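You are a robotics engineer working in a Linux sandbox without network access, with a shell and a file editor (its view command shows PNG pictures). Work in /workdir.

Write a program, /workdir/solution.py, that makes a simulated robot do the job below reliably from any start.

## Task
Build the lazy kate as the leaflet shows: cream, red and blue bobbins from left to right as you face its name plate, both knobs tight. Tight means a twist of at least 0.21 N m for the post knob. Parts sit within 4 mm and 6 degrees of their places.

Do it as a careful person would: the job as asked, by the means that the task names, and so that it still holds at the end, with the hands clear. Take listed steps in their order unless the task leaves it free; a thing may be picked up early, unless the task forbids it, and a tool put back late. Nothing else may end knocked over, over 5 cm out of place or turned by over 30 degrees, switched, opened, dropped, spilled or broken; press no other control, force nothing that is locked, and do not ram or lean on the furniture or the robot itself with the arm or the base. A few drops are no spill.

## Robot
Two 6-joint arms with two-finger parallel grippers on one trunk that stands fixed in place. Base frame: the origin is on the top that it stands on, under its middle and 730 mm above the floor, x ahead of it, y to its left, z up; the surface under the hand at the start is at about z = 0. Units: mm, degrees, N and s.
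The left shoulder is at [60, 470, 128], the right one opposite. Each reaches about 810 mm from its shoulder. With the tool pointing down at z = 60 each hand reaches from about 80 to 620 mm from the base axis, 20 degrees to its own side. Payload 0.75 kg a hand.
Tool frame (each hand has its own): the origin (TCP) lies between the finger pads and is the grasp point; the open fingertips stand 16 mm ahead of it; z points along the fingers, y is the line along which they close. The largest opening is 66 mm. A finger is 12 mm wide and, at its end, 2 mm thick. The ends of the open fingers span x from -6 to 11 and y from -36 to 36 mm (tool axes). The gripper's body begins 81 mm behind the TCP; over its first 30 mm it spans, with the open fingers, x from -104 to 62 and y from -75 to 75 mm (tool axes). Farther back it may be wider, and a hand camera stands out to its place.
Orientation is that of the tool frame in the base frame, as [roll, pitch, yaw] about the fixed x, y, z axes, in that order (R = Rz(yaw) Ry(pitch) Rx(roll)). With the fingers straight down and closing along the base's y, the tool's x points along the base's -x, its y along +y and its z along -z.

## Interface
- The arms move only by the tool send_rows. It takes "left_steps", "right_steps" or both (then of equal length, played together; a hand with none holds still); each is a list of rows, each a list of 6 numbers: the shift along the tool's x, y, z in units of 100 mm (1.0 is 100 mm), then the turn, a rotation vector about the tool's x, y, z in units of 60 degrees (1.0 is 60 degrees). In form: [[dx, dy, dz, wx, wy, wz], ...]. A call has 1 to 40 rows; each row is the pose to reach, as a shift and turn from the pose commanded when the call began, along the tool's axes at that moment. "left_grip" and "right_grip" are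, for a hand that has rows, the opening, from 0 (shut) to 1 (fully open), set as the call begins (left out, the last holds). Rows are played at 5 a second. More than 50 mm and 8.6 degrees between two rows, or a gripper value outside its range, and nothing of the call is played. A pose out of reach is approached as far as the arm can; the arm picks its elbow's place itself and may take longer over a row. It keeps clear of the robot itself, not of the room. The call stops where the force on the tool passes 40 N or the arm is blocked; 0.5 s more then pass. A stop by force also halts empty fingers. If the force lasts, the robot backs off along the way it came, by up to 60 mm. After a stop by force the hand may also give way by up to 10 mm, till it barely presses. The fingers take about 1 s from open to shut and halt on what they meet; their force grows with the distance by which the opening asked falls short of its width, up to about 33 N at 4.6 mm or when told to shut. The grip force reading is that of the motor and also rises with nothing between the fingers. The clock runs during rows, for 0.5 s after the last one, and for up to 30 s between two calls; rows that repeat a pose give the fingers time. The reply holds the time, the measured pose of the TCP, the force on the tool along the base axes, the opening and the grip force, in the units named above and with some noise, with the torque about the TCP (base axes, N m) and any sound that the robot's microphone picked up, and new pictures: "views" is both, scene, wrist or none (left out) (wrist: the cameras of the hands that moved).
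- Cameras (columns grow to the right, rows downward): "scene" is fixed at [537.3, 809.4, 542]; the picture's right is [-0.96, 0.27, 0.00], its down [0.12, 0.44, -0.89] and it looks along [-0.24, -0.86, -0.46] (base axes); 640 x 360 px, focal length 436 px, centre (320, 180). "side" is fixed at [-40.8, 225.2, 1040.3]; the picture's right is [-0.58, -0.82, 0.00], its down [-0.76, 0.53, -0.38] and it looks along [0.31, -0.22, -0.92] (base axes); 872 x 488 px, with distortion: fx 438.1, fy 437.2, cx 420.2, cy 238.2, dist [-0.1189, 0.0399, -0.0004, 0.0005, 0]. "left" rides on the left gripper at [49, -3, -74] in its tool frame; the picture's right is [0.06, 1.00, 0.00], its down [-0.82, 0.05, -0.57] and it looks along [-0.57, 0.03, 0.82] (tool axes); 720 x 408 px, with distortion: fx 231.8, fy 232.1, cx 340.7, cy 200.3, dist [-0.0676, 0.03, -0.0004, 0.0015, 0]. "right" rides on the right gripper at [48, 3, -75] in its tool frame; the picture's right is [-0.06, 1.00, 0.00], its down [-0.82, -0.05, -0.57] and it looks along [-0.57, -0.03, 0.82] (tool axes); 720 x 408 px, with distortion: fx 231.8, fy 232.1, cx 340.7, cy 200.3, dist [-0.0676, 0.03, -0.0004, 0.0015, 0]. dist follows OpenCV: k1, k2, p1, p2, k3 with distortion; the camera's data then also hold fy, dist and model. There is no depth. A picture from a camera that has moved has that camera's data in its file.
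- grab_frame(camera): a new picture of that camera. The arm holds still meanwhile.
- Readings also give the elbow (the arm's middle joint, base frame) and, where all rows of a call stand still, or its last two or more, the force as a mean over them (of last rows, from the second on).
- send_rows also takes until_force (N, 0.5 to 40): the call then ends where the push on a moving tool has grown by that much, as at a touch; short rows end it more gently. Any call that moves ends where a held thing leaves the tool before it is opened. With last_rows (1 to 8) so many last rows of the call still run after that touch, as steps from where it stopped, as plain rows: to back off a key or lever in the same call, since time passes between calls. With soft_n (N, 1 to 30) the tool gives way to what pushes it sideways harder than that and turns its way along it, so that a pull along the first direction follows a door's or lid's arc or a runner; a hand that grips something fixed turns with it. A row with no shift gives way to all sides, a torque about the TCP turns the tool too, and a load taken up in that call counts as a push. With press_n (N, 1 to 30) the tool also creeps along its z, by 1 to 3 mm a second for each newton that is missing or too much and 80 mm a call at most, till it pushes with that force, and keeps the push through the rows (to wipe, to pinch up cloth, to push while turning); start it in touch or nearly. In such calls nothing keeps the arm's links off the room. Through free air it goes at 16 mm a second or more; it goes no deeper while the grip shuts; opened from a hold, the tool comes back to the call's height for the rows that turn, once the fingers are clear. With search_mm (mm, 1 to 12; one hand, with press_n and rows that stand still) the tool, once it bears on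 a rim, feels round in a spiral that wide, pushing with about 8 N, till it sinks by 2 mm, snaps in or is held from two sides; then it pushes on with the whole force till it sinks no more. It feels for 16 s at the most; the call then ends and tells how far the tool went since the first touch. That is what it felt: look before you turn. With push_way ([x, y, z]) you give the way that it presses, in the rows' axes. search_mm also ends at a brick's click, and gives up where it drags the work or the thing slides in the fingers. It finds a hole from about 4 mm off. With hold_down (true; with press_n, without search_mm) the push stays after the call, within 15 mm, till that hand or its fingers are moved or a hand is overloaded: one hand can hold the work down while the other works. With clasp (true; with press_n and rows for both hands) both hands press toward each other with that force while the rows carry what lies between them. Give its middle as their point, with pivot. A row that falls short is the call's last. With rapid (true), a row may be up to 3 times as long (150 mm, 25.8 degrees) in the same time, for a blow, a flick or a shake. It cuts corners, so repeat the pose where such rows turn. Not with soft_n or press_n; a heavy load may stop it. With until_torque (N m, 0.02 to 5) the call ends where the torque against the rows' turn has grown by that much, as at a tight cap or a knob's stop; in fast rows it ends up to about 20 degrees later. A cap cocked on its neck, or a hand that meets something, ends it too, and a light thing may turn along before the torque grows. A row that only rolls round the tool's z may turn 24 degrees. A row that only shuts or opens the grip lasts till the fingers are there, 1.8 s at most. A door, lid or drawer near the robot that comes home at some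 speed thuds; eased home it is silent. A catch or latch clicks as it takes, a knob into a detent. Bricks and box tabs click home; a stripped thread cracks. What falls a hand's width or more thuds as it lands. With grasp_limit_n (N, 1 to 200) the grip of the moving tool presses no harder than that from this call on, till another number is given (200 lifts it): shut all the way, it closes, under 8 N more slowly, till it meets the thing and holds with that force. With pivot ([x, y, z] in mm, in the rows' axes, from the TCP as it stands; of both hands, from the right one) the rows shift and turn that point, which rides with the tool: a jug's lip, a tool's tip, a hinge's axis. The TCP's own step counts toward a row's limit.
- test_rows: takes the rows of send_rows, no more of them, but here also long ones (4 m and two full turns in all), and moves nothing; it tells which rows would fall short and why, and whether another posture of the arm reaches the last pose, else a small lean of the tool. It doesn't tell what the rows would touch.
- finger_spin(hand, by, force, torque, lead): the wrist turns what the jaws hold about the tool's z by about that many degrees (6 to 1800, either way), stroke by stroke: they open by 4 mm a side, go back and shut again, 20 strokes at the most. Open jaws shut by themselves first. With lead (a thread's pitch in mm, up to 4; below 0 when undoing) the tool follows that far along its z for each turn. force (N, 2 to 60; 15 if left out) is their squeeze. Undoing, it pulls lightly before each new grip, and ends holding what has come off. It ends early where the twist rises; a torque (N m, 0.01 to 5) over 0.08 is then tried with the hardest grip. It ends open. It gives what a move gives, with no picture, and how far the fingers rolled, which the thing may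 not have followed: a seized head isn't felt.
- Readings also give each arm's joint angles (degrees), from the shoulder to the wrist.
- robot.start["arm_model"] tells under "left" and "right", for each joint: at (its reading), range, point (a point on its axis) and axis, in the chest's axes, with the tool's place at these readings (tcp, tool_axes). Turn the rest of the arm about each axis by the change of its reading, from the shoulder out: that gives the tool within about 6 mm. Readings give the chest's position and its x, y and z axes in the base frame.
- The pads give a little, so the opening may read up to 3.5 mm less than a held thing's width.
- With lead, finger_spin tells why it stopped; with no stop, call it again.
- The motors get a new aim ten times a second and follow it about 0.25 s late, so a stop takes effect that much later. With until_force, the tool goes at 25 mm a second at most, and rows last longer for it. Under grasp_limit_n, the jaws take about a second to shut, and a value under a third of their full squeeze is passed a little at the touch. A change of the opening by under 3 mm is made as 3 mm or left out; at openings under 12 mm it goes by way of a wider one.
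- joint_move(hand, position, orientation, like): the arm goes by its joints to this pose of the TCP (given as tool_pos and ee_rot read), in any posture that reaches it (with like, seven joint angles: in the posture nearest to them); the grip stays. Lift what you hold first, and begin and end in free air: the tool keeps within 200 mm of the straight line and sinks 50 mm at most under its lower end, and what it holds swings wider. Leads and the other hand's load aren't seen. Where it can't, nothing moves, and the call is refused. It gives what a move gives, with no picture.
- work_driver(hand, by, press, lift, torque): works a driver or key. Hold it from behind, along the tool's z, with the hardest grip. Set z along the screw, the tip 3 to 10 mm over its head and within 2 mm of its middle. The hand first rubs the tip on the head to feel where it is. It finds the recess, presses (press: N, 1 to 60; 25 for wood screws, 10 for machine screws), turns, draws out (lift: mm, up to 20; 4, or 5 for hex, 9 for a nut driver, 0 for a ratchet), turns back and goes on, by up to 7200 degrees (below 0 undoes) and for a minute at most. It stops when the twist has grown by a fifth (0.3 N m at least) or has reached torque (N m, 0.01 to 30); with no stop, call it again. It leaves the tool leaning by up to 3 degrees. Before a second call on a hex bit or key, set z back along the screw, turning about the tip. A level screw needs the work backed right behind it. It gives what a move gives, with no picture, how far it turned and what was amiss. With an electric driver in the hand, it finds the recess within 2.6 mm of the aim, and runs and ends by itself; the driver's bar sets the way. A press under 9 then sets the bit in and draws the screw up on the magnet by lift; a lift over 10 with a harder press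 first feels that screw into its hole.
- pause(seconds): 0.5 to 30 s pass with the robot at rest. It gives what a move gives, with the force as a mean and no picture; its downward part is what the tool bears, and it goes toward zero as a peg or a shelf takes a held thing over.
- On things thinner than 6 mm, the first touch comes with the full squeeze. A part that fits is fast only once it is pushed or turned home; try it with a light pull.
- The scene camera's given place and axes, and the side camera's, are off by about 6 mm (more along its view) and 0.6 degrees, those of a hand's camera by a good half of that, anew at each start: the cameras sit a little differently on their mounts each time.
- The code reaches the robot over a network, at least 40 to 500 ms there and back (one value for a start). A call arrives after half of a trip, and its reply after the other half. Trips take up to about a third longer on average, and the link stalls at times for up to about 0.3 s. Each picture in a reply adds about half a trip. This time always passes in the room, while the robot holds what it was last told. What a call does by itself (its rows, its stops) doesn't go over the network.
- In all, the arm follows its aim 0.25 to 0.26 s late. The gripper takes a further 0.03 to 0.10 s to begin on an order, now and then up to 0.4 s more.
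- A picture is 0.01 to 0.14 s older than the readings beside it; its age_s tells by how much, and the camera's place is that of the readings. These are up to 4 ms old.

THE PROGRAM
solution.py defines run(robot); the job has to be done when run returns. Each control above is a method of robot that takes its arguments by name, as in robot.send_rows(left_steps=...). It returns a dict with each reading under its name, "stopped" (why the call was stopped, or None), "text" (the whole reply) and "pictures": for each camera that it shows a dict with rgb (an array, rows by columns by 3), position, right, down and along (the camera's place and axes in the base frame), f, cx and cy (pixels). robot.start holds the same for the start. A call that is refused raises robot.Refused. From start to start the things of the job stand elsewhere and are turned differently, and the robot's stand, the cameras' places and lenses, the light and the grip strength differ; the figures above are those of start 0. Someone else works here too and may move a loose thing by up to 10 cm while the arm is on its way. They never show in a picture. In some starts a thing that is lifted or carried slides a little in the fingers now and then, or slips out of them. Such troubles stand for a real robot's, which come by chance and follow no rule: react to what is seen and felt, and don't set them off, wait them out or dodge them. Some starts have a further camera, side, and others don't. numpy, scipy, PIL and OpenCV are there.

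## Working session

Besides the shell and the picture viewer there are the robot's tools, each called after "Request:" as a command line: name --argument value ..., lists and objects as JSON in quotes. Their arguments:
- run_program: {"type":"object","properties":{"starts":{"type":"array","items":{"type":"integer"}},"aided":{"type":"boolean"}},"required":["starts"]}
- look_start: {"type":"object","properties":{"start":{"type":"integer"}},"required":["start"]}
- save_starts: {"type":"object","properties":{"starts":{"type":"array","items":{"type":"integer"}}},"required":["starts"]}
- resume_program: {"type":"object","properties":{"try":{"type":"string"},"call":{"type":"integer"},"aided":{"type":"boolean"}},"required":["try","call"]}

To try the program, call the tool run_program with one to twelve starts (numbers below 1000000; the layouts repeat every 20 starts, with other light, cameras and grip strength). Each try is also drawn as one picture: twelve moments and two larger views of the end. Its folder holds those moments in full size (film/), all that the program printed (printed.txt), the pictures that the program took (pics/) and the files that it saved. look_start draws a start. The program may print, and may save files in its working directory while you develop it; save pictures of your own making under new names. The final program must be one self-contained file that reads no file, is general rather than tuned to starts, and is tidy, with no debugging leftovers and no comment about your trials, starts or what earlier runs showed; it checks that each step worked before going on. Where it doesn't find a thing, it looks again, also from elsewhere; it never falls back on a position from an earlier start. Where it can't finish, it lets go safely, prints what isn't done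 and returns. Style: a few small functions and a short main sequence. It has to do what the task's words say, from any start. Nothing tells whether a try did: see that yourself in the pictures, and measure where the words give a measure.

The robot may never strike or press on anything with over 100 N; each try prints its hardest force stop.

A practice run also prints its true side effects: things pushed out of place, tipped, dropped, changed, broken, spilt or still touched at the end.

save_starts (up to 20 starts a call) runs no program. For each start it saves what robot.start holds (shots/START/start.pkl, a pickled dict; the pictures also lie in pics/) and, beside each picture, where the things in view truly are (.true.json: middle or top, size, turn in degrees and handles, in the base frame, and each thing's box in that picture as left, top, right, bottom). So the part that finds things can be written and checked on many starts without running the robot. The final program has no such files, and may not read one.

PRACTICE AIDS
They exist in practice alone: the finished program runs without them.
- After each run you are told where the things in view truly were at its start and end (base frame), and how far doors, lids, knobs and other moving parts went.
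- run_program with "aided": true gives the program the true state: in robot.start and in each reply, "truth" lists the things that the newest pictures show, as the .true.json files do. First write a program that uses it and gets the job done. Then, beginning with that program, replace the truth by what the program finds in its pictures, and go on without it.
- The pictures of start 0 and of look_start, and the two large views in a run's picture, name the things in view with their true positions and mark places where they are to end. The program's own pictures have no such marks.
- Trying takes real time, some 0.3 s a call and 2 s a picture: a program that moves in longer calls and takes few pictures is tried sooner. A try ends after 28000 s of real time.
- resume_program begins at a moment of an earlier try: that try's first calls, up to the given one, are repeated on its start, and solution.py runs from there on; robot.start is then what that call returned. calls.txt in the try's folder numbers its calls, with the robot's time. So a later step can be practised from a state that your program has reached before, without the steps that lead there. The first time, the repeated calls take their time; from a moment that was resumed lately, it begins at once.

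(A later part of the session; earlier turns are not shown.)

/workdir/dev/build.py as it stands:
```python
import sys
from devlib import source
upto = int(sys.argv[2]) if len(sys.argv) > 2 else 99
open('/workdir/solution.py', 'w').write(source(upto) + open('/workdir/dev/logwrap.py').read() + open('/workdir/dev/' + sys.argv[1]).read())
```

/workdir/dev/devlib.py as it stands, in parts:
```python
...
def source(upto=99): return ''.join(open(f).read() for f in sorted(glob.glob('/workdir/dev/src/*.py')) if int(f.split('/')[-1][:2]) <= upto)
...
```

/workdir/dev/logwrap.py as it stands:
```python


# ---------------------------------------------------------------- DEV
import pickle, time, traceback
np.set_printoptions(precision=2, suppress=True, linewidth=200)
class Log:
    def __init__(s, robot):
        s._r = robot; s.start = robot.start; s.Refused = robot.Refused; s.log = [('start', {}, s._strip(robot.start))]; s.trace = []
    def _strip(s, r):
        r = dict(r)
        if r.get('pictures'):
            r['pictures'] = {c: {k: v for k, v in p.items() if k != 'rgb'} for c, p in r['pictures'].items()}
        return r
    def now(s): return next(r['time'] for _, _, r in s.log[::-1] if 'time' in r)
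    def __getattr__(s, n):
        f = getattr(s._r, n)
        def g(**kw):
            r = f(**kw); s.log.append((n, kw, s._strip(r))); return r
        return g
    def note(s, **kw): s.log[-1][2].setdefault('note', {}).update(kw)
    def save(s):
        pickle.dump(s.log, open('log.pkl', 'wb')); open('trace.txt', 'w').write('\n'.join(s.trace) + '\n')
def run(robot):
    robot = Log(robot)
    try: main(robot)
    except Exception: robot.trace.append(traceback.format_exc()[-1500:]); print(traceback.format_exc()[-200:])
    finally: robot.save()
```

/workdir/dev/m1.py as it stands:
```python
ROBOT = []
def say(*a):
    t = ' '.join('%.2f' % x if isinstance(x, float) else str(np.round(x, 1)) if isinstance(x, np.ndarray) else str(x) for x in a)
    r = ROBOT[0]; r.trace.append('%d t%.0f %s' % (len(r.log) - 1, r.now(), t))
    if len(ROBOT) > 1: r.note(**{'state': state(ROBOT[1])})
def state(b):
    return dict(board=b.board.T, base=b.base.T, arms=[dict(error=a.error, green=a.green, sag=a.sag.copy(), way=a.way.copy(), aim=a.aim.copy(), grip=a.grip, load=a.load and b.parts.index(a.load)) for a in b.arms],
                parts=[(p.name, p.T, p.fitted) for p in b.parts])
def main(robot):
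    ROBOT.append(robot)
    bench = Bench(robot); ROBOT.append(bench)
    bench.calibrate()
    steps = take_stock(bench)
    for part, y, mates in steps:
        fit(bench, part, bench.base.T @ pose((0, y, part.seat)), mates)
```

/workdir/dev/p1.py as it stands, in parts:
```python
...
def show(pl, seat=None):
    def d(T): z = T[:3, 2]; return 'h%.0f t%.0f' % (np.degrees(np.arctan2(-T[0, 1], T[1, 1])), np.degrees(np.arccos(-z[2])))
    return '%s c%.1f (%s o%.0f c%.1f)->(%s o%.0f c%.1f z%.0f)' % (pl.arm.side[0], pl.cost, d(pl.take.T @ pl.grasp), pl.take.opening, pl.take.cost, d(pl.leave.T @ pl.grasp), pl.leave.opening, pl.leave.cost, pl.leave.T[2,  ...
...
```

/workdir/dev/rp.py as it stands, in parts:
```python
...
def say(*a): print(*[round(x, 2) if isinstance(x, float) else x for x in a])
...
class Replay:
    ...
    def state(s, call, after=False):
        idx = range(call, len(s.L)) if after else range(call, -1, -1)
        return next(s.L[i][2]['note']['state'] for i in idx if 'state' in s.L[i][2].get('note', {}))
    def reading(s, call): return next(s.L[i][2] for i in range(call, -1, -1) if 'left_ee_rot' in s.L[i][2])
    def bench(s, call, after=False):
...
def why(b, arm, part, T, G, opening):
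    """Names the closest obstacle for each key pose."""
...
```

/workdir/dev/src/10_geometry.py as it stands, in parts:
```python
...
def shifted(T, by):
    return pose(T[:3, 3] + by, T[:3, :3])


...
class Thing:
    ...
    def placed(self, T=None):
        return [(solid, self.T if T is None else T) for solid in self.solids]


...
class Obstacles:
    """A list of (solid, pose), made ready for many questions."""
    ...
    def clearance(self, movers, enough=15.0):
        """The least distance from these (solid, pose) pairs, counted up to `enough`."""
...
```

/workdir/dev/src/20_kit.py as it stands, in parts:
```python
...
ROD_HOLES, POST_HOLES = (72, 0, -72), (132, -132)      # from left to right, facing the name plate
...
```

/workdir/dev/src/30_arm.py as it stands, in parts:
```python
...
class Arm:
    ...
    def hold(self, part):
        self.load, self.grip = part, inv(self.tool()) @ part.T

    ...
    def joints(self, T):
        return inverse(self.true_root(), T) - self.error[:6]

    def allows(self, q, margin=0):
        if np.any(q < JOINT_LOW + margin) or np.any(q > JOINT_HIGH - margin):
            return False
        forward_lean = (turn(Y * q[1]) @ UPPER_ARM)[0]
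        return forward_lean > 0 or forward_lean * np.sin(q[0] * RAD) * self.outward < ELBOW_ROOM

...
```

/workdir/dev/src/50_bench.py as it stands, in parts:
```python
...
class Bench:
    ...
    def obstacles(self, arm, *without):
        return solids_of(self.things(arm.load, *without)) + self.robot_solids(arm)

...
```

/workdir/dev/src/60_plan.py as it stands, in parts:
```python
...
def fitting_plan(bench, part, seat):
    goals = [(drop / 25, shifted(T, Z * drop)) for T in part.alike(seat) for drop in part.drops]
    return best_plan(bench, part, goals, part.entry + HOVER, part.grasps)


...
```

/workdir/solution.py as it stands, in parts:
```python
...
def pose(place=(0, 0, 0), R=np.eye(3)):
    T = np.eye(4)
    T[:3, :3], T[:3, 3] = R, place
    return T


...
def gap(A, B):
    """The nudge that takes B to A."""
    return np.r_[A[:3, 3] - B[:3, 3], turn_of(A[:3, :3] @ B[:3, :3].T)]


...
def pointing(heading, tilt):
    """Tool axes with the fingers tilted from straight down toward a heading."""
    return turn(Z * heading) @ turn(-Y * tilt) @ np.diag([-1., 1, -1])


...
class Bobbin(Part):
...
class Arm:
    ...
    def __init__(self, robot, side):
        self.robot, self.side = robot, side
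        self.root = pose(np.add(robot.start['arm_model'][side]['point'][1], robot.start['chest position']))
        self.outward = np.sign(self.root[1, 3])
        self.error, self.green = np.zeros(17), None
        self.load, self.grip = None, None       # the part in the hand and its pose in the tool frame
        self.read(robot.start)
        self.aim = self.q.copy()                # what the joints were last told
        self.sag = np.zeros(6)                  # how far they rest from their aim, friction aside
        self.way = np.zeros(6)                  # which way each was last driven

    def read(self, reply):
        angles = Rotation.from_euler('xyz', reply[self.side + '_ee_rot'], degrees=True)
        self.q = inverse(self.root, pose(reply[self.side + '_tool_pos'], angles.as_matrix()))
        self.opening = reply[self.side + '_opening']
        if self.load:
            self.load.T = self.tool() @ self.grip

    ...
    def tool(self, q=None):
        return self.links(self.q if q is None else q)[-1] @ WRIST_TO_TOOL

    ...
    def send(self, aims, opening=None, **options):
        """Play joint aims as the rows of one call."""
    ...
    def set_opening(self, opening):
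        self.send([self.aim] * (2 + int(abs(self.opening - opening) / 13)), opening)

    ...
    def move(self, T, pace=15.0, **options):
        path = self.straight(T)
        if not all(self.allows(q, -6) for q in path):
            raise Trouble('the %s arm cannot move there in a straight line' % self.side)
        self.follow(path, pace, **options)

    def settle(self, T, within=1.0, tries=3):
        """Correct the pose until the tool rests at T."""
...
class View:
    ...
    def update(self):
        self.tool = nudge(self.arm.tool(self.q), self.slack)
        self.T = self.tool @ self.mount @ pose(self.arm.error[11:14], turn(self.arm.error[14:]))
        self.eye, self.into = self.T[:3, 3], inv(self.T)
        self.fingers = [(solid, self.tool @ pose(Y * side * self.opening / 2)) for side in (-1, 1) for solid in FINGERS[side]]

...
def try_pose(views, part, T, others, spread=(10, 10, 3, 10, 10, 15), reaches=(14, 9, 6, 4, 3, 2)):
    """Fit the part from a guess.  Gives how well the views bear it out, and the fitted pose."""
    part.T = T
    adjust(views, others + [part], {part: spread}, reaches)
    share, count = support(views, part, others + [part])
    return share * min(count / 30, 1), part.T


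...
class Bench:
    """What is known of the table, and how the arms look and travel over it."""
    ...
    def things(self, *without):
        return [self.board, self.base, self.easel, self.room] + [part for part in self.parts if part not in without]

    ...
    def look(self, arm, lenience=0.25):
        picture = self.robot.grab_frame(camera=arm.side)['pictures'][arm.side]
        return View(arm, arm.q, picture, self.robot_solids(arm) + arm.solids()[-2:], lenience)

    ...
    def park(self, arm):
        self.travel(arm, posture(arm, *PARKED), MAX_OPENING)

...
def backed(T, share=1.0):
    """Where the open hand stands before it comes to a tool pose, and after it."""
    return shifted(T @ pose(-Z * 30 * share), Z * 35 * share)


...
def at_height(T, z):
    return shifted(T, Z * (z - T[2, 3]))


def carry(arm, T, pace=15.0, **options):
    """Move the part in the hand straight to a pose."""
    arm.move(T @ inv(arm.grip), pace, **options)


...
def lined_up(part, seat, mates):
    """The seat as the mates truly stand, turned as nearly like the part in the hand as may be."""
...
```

View /workdir/runs/009_start22/film.png

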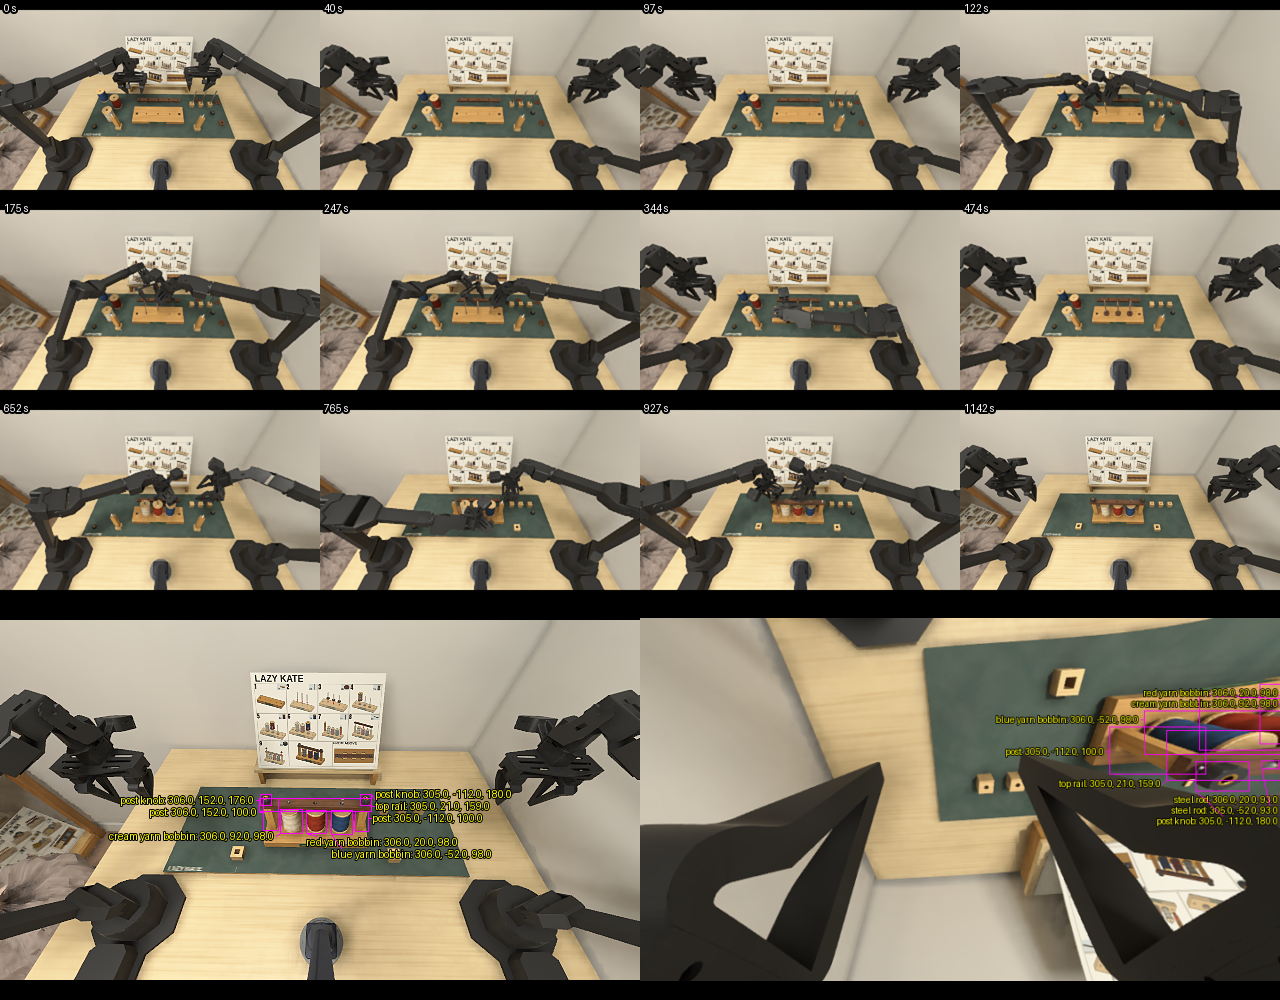

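```bash
cd /workdir/dev; export OMP_NUM_THREADS=1
python3 - <<'E'
from rp import *
R = Replay('009_start22')
for i,(n,kw,r) in enumerate(R.L):
    if n == 'finger_spin':
        s = kw['hand']
        print(i, r['stopped'], [l for l in r['text'].split('\n') if not l.startswith(('left_','right_','chest','time'))], r[s+'_tool_pos'], r[s+'_ee_rot'], r[s+'_opening'], r[s+'_ft_force'], r[s+'_wrist_torque'], r[s+'_joint angles'], [k for k in r if not k.startswith(('left','right'))])
E
python3 rp.py 009_start22 444-455 470-481 p
```

```text
448 None ['head pan, tilt: [0.6, 50.7]', 'fingers rolled: 1050.0', 'strokes: 7'] [311.4, 159.5, 191.6] [-177.7, 0.8, -23.3] 40.3 [0.4, -0.5, -0.2] [0.01, 0.04, -0.02] [51.8, 9.1, 0.0, 85.4, -1.7, 87.2, -151.4] ['stopped', 'text', 'time', 'chest position', 'chest axes', 'head pan, tilt', 'fingers rolled', 'strokes', 'pictures', 'note']
450 the grip shut on nothing ['head pan, tilt: [0.6, 50.7]', 'fingers rolled: 540.0', 'strokes: 4', 'stopped: the grip shut on nothing'] [303.6, 170.6, 180.8] [176.9, -0.9, 156.9] 0.0 [-1.9, 2.3, 1.5] [-0.07, -0.05, -0.07] [52.0, 7.1, 0.0, 90.2, -2.3, 85.1, 29.1] ['stopped', 'text', 'time', 'chest position', 'chest axes', 'head pan, tilt', 'fingers rolled', 'strokes', 'pictures', 'note']
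474 None ['head pan, tilt: [0.6, 50.7]', 'fingers rolled: 830.0', 'strokes: 7'] [307.6, -113.5, 182.1] [-179.3, 2.7, 150.5] 41.6 [-1.7, -4.3, 0.2] [0.09, 0.1, 0.08] [56.5, 15.2, 0.0, 78.7, -2.7, 86.6, 86.1] ['stopped', 'text', 'time', 'chest position', 'chest axes', 'head pan, tilt', 'fingers rolled', 'strokes', 'pictures', 'note']
476 the twist at the wrist rose to the torque asked for ['head pan, tilt: [0.6, 50.7]', 'fingers rolled: 64.0', 'strokes: 3', 'stopped: the twist at the wrist rose to the torque asked for'] [306.2, -109.4, 177.1] [-177.7, -2.1, -100.6] 65.9 [-0.4, -0.7, -0.5] [0.0, -0.04, -0.02] [57.0, 16.2, 0.0, 78.2, -3.0, 86.7, -22.3] ['stopped', 'text', 'time', 'chest position', 'chest axes', 'head pan, tilt', 'fingers rolled', 'strokes', 'pictures', 'note']
```

View /tmp/a.png

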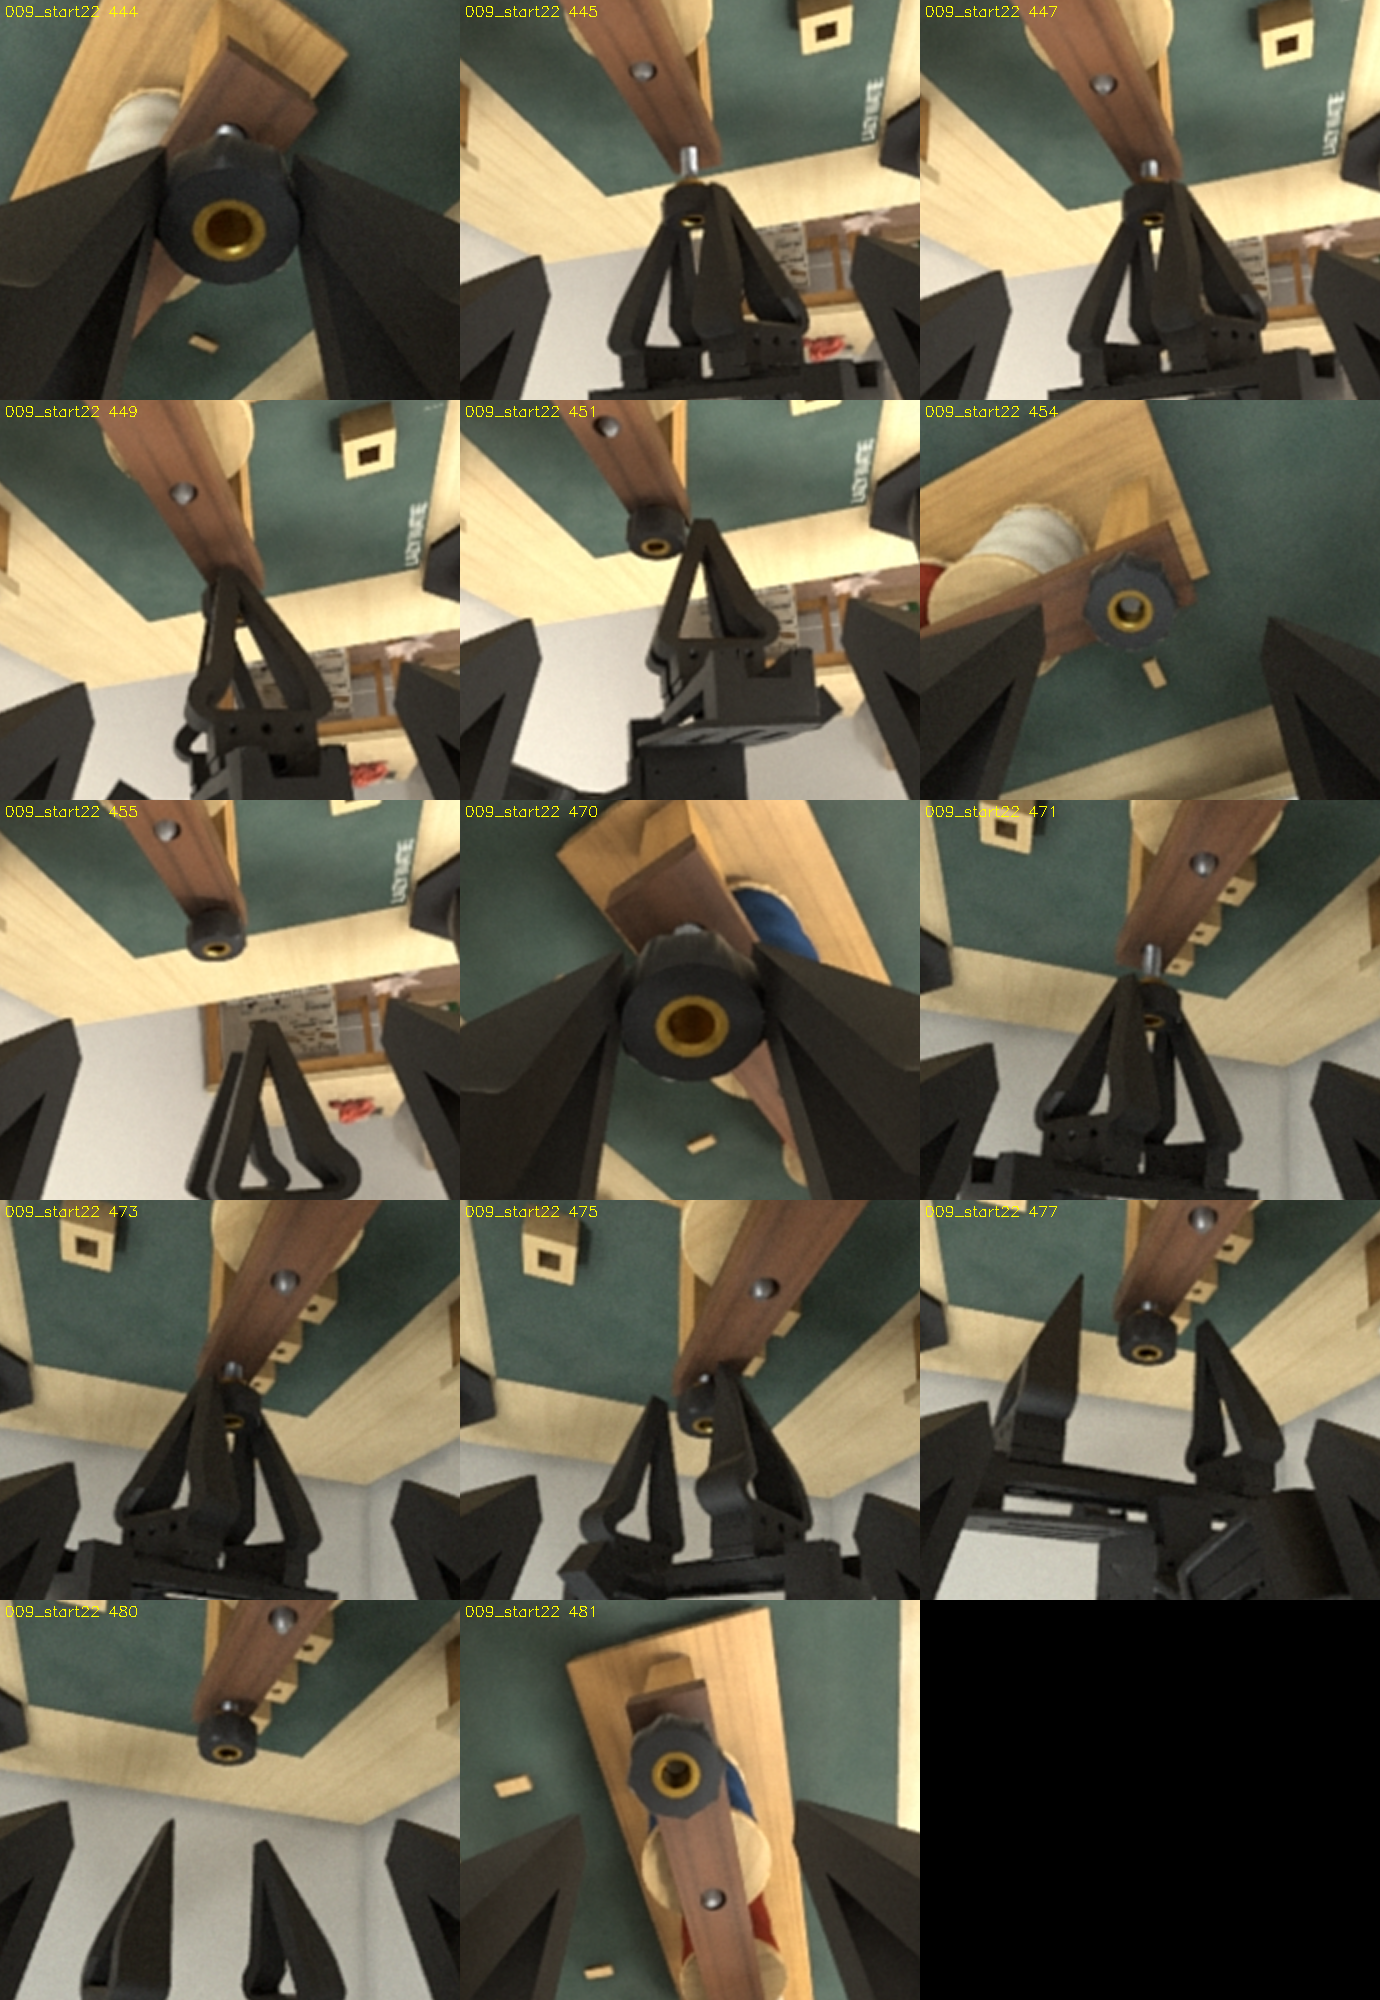

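```bash
cd /workdir/dev; export OMP_NUM_THREADS=1; cat > resume.py <<'E'
# python3 resume.py RUN STATECALL tail.py  -> solution.py; prints the call to resume from
import sys, base64, zlib
from rp import *
run, call = sys.argv[1], int(sys.argv[2]); R = Replay(run); st = R.state(call)
start = {k: v for k, v in R.L[0][2].items() if k in ('arm_model', 'chest position')}
last = max(i for i in range(call + 1) if 'left_ee_rot' in R.L[i][2]); start.update({k: v for k, v in R.L[last][2].items() if k not in ('pictures', 'note')})
blob = base64.b64encode(zlib.compress(pickle.dumps((start, st)))).decode()
m = open('m1.py').read(); m = m[:m.index('def main')]
open('/workdir/solution.py', 'w').write(source() + open('logwrap.py').read() + m + '''
def restore(robot):
    import base64, zlib
    start, st = pickle.loads(zlib.decompress(base64.b64decode(%r)))
    robot.start = dict(start, **{k: v for k, v in robot.start.items() if k != 'pictures'}); robot.log[0] = ('start', {}, robot.start)
    b = Bench(robot); b.board.T = b.easel.T = st['board']; b.base.T = st['base']
    for n, T, f in st['parts']:
        p = Bobbin(n.split()[0]) if 'bobbin' in n else dict(rod=Rod, whorl=Whorl, post=Post, rail=Rail, knob=Knob)[n](); p.T, p.fitted = T, f; b.parts.append(p)
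    for a, d in zip(b.arms, st['arms']):
        a.error, a.green, a.sag, a.way, a.aim, a.grip = d['error'], d['green'], d['sag'], d['way'], d['aim'], d['grip']
        a.load = b.parts[d['load']] if d['load'] is not None else None
    ROBOT.extend([robot, b]); say('restored'); return b
def of(b, name): return sorted([p for p in b.parts if p.name == name], key=lambda p: -p.T[1, 3])
''' % blob + open(sys.argv[3]).read())
print('resume at', call)
E
cat > x1.py <<'E'
def main(robot):
    b = restore(robot); arm = b.arms[0]; part = arm.load; post = of(b, 'post')[0]
    seat = b.base.T @ pose((0, 132, part.seat)); goal = lined_up(part, seat, [post])
    b.park(b.arms[1])
    def roll_to(angle, step, **o):
        n = int(abs(angle - arm.aim[5]) / step) + 1
        aims = [np.r_[arm.aim[:5], a] for a in np.linspace(arm.aim[5], angle, n + 1)[1:]]
        try: arm.send(aims[:38] + aims[:38][-1:] * 2, **o)
        except Trouble as t: say(str(t)); return False
        return True
    def tq(): r = robot.log[-1][2]; return np.array(r['left_wrist_torque']) * 100, np.array(r['left_ft_force']), r.get('sound', ''), [l for l in r['text'].split('\n') if 'sound' in l or 'heard' in l]
    say('grip', arm.grip[:3, 3], arm.q)
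    roll_to(-150, 20); arm.settle(at_height(lined_up(part, seat, [post]), part.entry + 4) @ inv(arm.grip), 0.8)
    carry(arm, at_height(lined_up(part, seat, [post]), part.entry - 7), 3, touching=True)
    say('on', gap(part.T, goal)[:3], *tq())
    for k in range(14):
        z0 = arm.tool()[2, 3]
        ok = roll_to(150, 16, until_torque=0.12)
        say('stroke', k, z0, arm.tool()[:3, 3] - goal[:3, 3], arm.q[5], arm.opening, *tq())
        if not ok: break
        arm.load = None
        arm.set_opening(40); roll_to(-150, 22)
        T = arm.tool(); T = pose(goal[:3, 3] + Z * 13, pointing(np.degrees(np.arctan2(-T[0, 1], T[1, 1])), 0))
        arm.settle(T, 1.2, 2)
        v = b.look(arm); sh, _ = try_pose([v], part, at_height(goal, min(part.T[2, 3], 186)), b.things(part), (0.5, 0.5, 4, 0.5, 0.5, 1), (14, 9, 6, 4, 3, 2))
        say('  seen', sh, part.T[:3, 3] - goal[:3, 3], gap(arm.tool(), T)[:3])
        arm.set_opening(0)
    for k in range(14):
        roll_to(arm.aim[5] + 3, 5); t = tq(); say('step', arm.aim[5], arm.q[5], arm.opening, arm.tool()[:3, 3] - goal[:3, 3], *t)
        if abs(t[0][2]) > 70: break
    arm.set_opening(45); say('open', arm.q[5], *tq()); arm.move(backed(arm.tool())); b.look(arm)
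E
python3 resume.py 009_start22 445 x1.py; sed -n 440,448p ../runs/009_start22/calls.txt
```

```text
resume at 445
440 854.6 s grab_frame
441 854.9 s grab_frame
442 857.1 s send_rows
443 858.2 s send_rows
444 858.4 s grab_frame
445 858.7 s grab_frame
446 861.4 s send_rows
447 861.6 s grab_frame
448 926.6 s finger_spin
```

Request:
resume_program --try "009_start22" --call 445

```text
start 22: the program ran to its end; ended at 989 s after 62 calls; force stops 0; side effects: none; picture: runs/010_start22/film.png
truly, at the start (base frame, mm): steel rod middle [395.0, -205.0, 86.0], turned -90.0 degrees; brake whorl middle [440.0, -261.0, 14.0], turned 174.0 degrees; cream yarn bobbin middle [290.0, 315.0, 55.0], turned -90.0 degrees; steel rod middle [395.0, -265.0, 86.0], turned -90.0 degrees; brake whorl middle [422.0, -389.0, 14.0], turned 65.0 degrees; red yarn bobbin middle [385.0, 298.0, 55.0], turned 46.0 degrees; steel rod middle [395.0, -325.0, 86.0], turned -90.0 degrees; brake whorl middle [263.0, -372.0, 14.0], turned 65.0 degrees; blue yarn bobbin middle [440.0, 405.0, 55.0], turned 83.0 degrees; post middle [225.0, 250.0, 91.0], turned -90.0 degrees; post middle [225.0, -210.0, 91.0], turned -90.0 degrees; top rail middle [430.0, 20.0, 22.0], turned -90.0 degrees; post knob middle [223.0, 398.0, 18.0], turned -114.0 degrees; post knob middle [332.0, -332.0, 18.0], turned 165.0 degrees; lazy kate base middle [305.0, 20.0, 26.0], turned -90.0 degrees; lazy kate kit board middle [335.0, 20.0, 19.0], turned -90.0 degrees
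truly, at the end (base frame, mm): steel rod middle [305.0, 92.0, 93.0], turned -35.0 degrees; brake whorl middle [306.0, 91.0, 47.0], turned 39.0 degrees; cream yarn bobbin middle [305.0, 91.0, 98.0], turned -99.0 degrees; steel rod middle [305.0, 20.0, 93.0], turned -48.0 degrees; brake whorl middle [305.0, -52.0, 47.0], turned 59.0 degrees; red yarn bobbin middle [305.0, 20.0, 98.0], turned 3.0 degrees; steel rod middle [305.0, -52.0, 93.0], turned -45.0 degrees; brake whorl middle [305.0, 20.0, 47.0], turned -29.0 degrees; blue yarn bobbin middle [305.0, -52.0, 98.0], turned 58.0 degrees; post middle [305.0, 152.0, 100.0], turned -92.0 degrees; post middle [305.0, -112.0, 100.0], turned -90.0 degrees; top rail middle [305.0, 21.0, 159.0], turned -90.0 degrees; post knob middle [305.0, 152.0, 175.0], turned -82.0 degrees; post knob middle [332.0, -332.0, 18.0], turned 165.0 degrees; lazy kate base middle [305.0, 20.0, 26.0], turned -90.0 degrees; lazy kate kit board middle [335.0, 20.0, 19.0], turned -90.0 degrees
```

```bash
cd /workdir; cat runs/010_start22/trace.txt | cut -c1-220
```

```text
0 t859 restored
1 t864 grip [-0.5  1.1 12. ] [-51.8   8.2  84.3   1.5  88.5   4.1]
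6 t872 on [ 1.  -1.5 11.7] [2. 9. 0.] [-0.9 -0.7 13.5]  []
7 t877 stroke 0 199.13 [ 0.  -2.6 17.5] 149.83 25.00 [-17.  -1.   5.] [ 0.9 -1.5  5.2]  []
12 t885   seen 0.66 [-0.4  0.   5.5] [ 0.5 -0.2 -1.3]
14 t892 stroke 1 187.42 [-0.2  0.9 11.7] 149.72 26.60 [-15.  -5.   8.] [ 0.5 -2.9  0.4]  []
18 t899   seen 0.60 [-0.4  0.1  5. ] [-0.2  0.6  0.8]
20 t906 stroke 2 189.90 [-0.3 -0.6 14. ] 149.42 26.20 [-3.  1.  6.] [-1.1  1.9 -0.4]  []
23 t911   seen 0.68 [-0.4  0.2  3.6] [ 0.2 -0.1  1.1]
25 t918 stroke 3 189.53 [ 0.  -0.6 13.7] 149.68 25.30 [12.  5.  0.] [0.5 0.1 1.2]  []
28 t924   seen 0.57 [-0.4  0.1  2.6] [ 0.8 -0.1  0.7]
30 t931 stroke 4 189.12 [ 0.1  0.1 13.3] 149.78 26.90 [ 7.  4. -2.] [-0.8  0.2  0.3]  []
33 t937   seen 0.65 [-0.4  0.1  1.5] [ 0.2 -0.2  0.5]
35 t944 stroke 5 188.97 [ 0.1 -0.7 13.2] 149.81 25.30 [5. 6. 2.] [-0.7  0.8 -0.3]  []
38 t949   seen 0.67 [-0.2 -0.2  1. ] [ 0.6 -0.6  0.5]
40 t956 stroke 6 188.91 [ 0.5 -0.8 13.1] 149.82 26.20 [14.  8.  5.] [ 0.   0.3 -0.4]  []
43 t962   seen 0.62 [-0.5  0.1 -0.8] [ 0.4 -0.8  0.3]
45 t967 the left arm was stopped: stopped in row 10 (left hand): the torque grew by the amount asked; the commanded pose is now the measured one
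45 t967 stroke 7 188.85 [ 0.6 -0.8 13.2] -30.50 25.00 [20.  4. -5.] [ 0.4 -0.5 -0.4]  []
46 t968 step -27.50 -28.90 25.00 [ 0.6 -0.8 13.2] [14. -6.  6.] [-0.3  0.   0.1]  []
47 t970 step -24.50 -26.06 25.00 [ 0.6 -0.8 13.1] [ 9. -4. 10.] [-1.6  0.5  0.8]  []
48 t971 step -21.50 -23.21 25.00 [ 0.5 -0.8 13.1] [ 9. -5. 10.] [ 0.4  0.  -0.6]  []
49 t972 step -18.50 -20.20 25.00 [ 0.5 -0.8 13. ] [ 6. -5. 12.] [-0.3 -1.5 -0.7]  []
50 t974 step -15.50 -17.29 25.00 [ 0.4 -0.8 13. ] [ 9. -4. 13.] [-0.4 -1.   0.1]  []
51 t975 step -12.50 -14.51 25.00 [ 0.2 -0.9 12.7] [ 4. -5. 17.] [ 0.7 -0.3  0.1]  []
52 t976 step -9.50 -12.01 25.00 [ 0.2 -1.  12.7] [11. -3. 22.] [-0.5  0.7  0.9]  []
53 t977 step -6.50 -9.01 25.00 [ 0.2 -1.  12.7] [ 4. -3. 25.] [-0.8 -0.5  0.5]  []
54 t979 step -3.50 -6.40 25.00 [ 0.2 -1.  12.7] [ 6.  2. 28.] [-0.5 -0.7  0.6]  []
55 t980 step -0.50 -3.51 25.00 [ 0.2 -1.1 12.7] [ 9.  4. 33.] [-0.9 -1.1 -0.8]  []
56 t981 step 2.50 -0.91 25.00 [ 0.2 -1.1 12.6] [ 8.  2. 35.] [ 0.1 -1.8  1.5]  []
57 t983 step 5.50 2.03 25.00 [ 0.2 -1.1 12.7] [ 6.  7. 41.] [ 0.7 -1.8  2.8]  []
58 t984 step 8.50 4.65 25.00 [ 0.3 -1.  12.7] [11.  3. 46.] [ 1.3 -0.9  1.2]  []
59 t985 step 11.50 7.26 25.00 [ 0.4 -0.9 12.8] [ 5.  6. 49.] [-0.6  0.3  1.1]  []
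60 t987 open 10.57 [7. 2. 2.] [-0.2 -0.5  0.9]  []
```

```bash
cd /workdir/dev; export OMP_NUM_THREADS=1
sed -n 18,25p ../runs/009_start30/trace.txt; python3 - <<'E'
from rp import *
R = Replay('009_start30'); b = R.bench(169); arm = b.arms[1]; p = min(b.parts, key=lambda p: norm(p.T[:2,3]-(488,-38)))
p.T = shifted(p.T, Z*44); arm.hold(p); T = arm.tool(); print(T[:3,3], T[:3,2])
for up in (0, 35, 80): 
  for back in (0, 50): print(up, back, why(b, arm, p, shifted(T @ pose(-Z*back), Z*up), np.eye(4), 34).split('|')[0], Obstacles(b.obstacles(arm)).clearance(p.placed(shifted(T @ pose(-Z*back), Z*up) @ arm.grip), 30))
E
python3 rp.py 009_start30 115-153 
```

```text
97 t196 seated 0.85 [ 0.3 -0.5 -0.7  0.1 -0.2  0. ]
99 t207 PLAN rod True right 0.07 [ 396.8 -322.1   85.7]
101 t210 confirm rod 0.83 94 [ 0.3 -0.4 -0.6  0.   0.   0.4]
106 t218 grip [-1.  -1.4 -0.  -0.   0.2 -0.2] 6.50
112 t232 measure 0.88 [-0.5 -3.   0.1 -3.3 -0.8  0.1] [429.  79.  94.]
118 t238 measure 0.79 [-0.5 -3.7  1.  -5.4  0.4  0.3] [429.  79.  94.]
124 t244 measure 0.81 [-1.  -1.4 -1.2 -2.   1.2  0.1] [429.  79.  94.]
130 t249 measure 0.83 [-0.3 -1.5 -0.4 -1.4  0.5  0.1] [429.  79.  94.]
[489.67 -39.28  65.87] [ 0.51  0.05 -0.86]
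0 0 easel0/0:11.6 easel0/2:14.7  6.185922038914953
0 50   30
35 0 easel0/0:11.3 easel0/2:14.7  5.993938616012201
35 50   30
80 0   30
80 50   30
```

View /tmp/a.png

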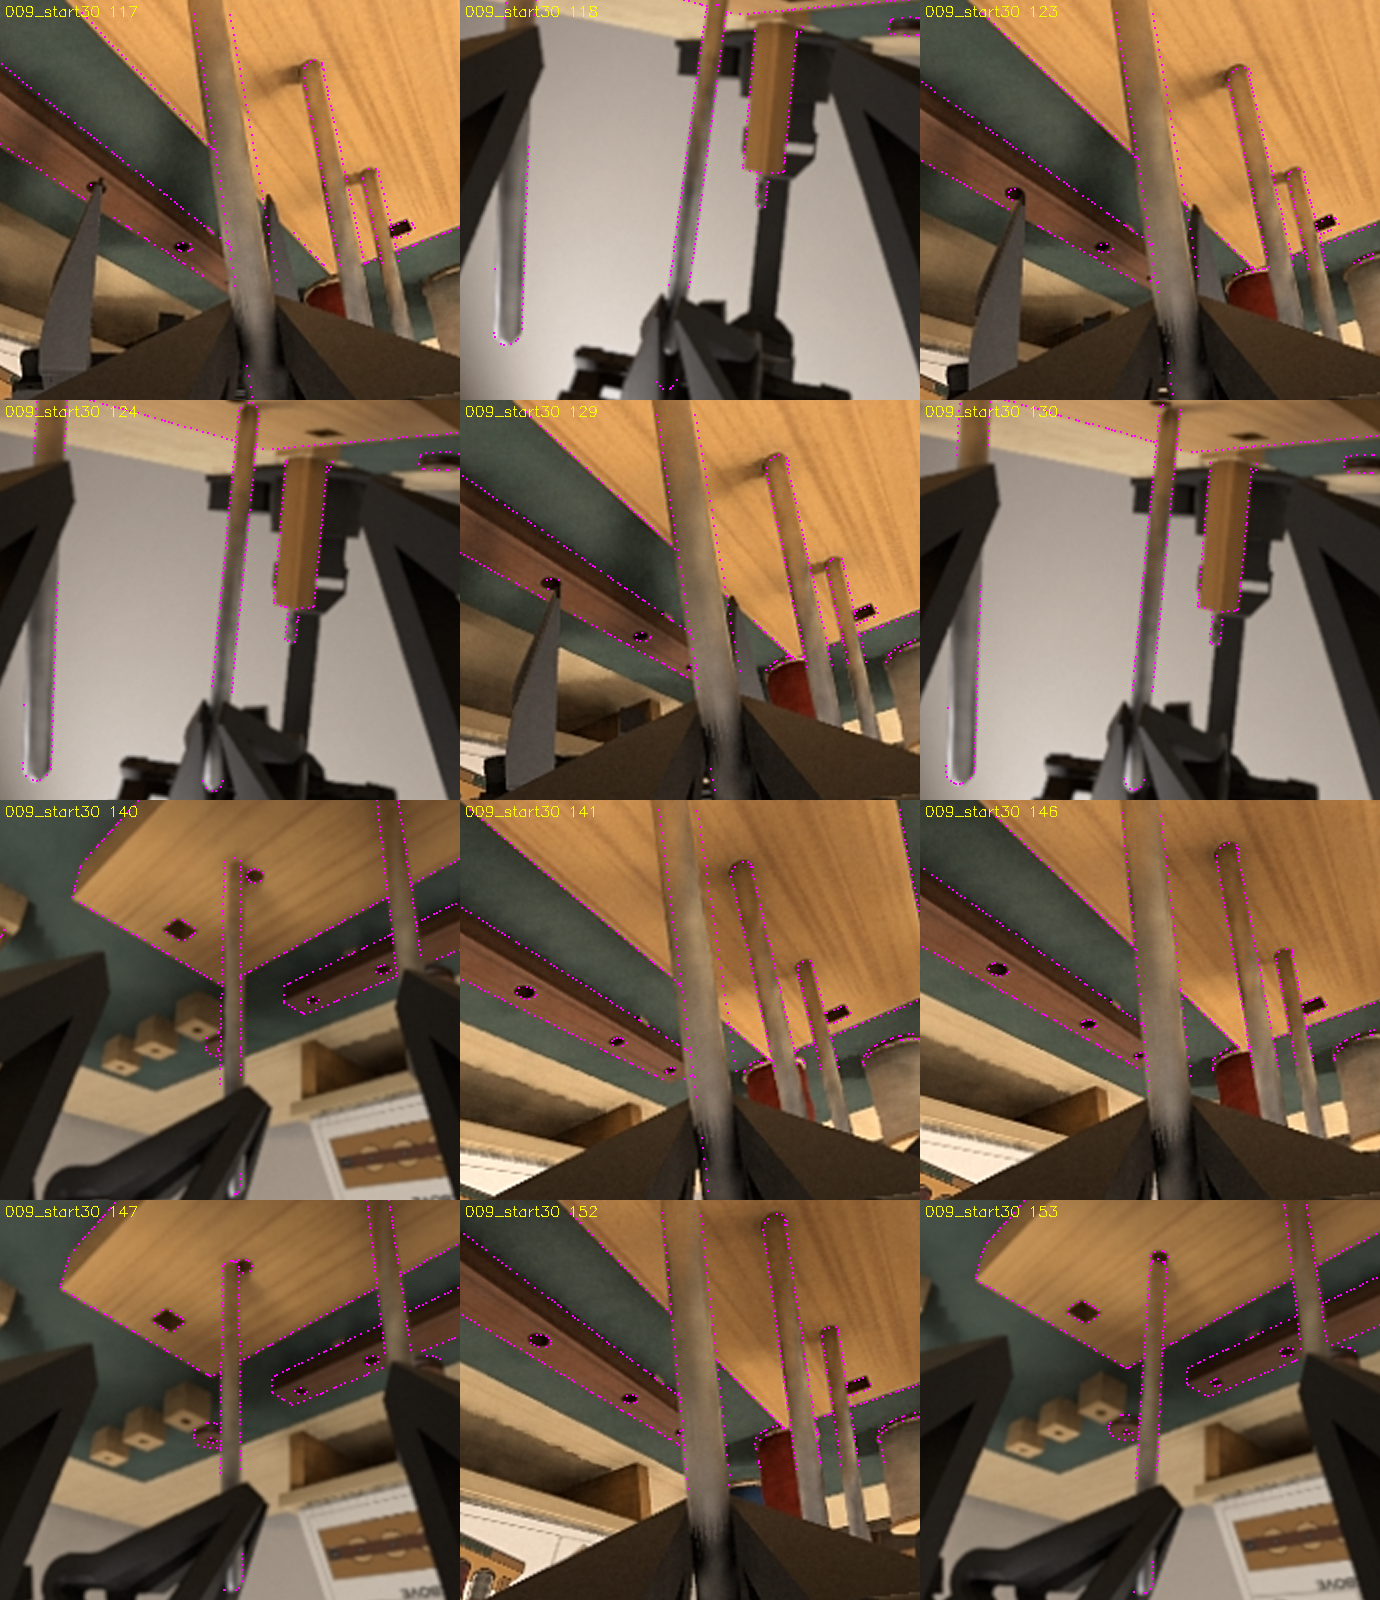

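```bash
cd /workdir/dev; export OMP_NUM_THREADS=1; python3 - <<'E'
from rp import *
from p1 import show
R = Replay('009_start30'); b = R.bench(162); p = min(b.parts, key=lambda p: norm(p.T[:2,3]-(488,-38)))
for y in ROD_HOLES:
    seat = b.base.T @ pose((0, y, 47)); pl = fitting_plan(b, p, seat); print(y, show(pl, seat))
seat = b.base.T @ pose((0, 72, 47)); pl = fitting_plan(b, p, seat)
b = R.bench(169); arm = b.arms[1]; p = min(b.parts, key=lambda p: norm(p.T[:2,3]-(488,-38)))
arm.load = p; arm.grip = inv(pl.grasp)
goal = arm.joints(at_height(pl.leave.T, 200) @ pl.grasp); print(arm.q, goal)
for q in np.linspace(arm.q, goal, 6): print(q, arm.allows(q, -7))
T = arm.tool()
for up, back in ((0,0),(35,50),(80,0),(80,50),(140,0),(140,50),(210,0),(210,50)):
    q = arm.joints(shifted(T @ pose(-Z*back), Z*up)); print(up, back, q, arm.allows(q, -7))
E
```

```text
72 r c3.8 (h6 t30 o54 c0.4)->(h31 t30 o54 c3.1 z50)
0 r c1.9 (h6 t30 o54 c0.4)->(h1 t30 o54 c1.2 z20)
-72 r c1.7 (h6 t30 o54 c0.4)->(h61 t30 o54 c1.0 z20)
[ 50.19  41.22  63.7  -23.89  57.25  52.31] [ 71.37  41.87  33.86 -16.98  83.34  36.21]
[ 50.19  41.22  63.7  -23.89  57.25  52.31] True
[ 54.43  41.35  57.73 -22.51  62.47  49.09] True
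[ 58.66  41.48  51.76 -21.13  67.69  45.87] True
[ 62.9   41.61  45.79 -19.75  72.9   42.65] True
[ 67.14  41.74  39.83 -18.36  78.12  39.43] True
[ 71.37  41.87  33.86 -16.98  83.34  36.21] True
0 0 [ 50.19  41.22  63.7  -23.89  57.25  52.31] True
35 50 [ 52.35  33.82  61.81 -22.26  66.51  49.72] True
80 0 [ 50.25  38.31  53.48 -20.84  69.1   45.88] True
80 50 [ 52.39  33.59  53.61 -20.9   74.16  45.92] True
140 0 [ 50.3   40.01  38.9  -19.34  80.92  40.56] True
140 50 [ 52.44  37.32  35.35 -19.83  87.47  40.  ] True
210 0 [ 50.35  47.55  11.85 -19.19  98.95  33.07] False
210 50 [ 52.5   43.41  11.85 -20.38 103.46  33.07] False
```

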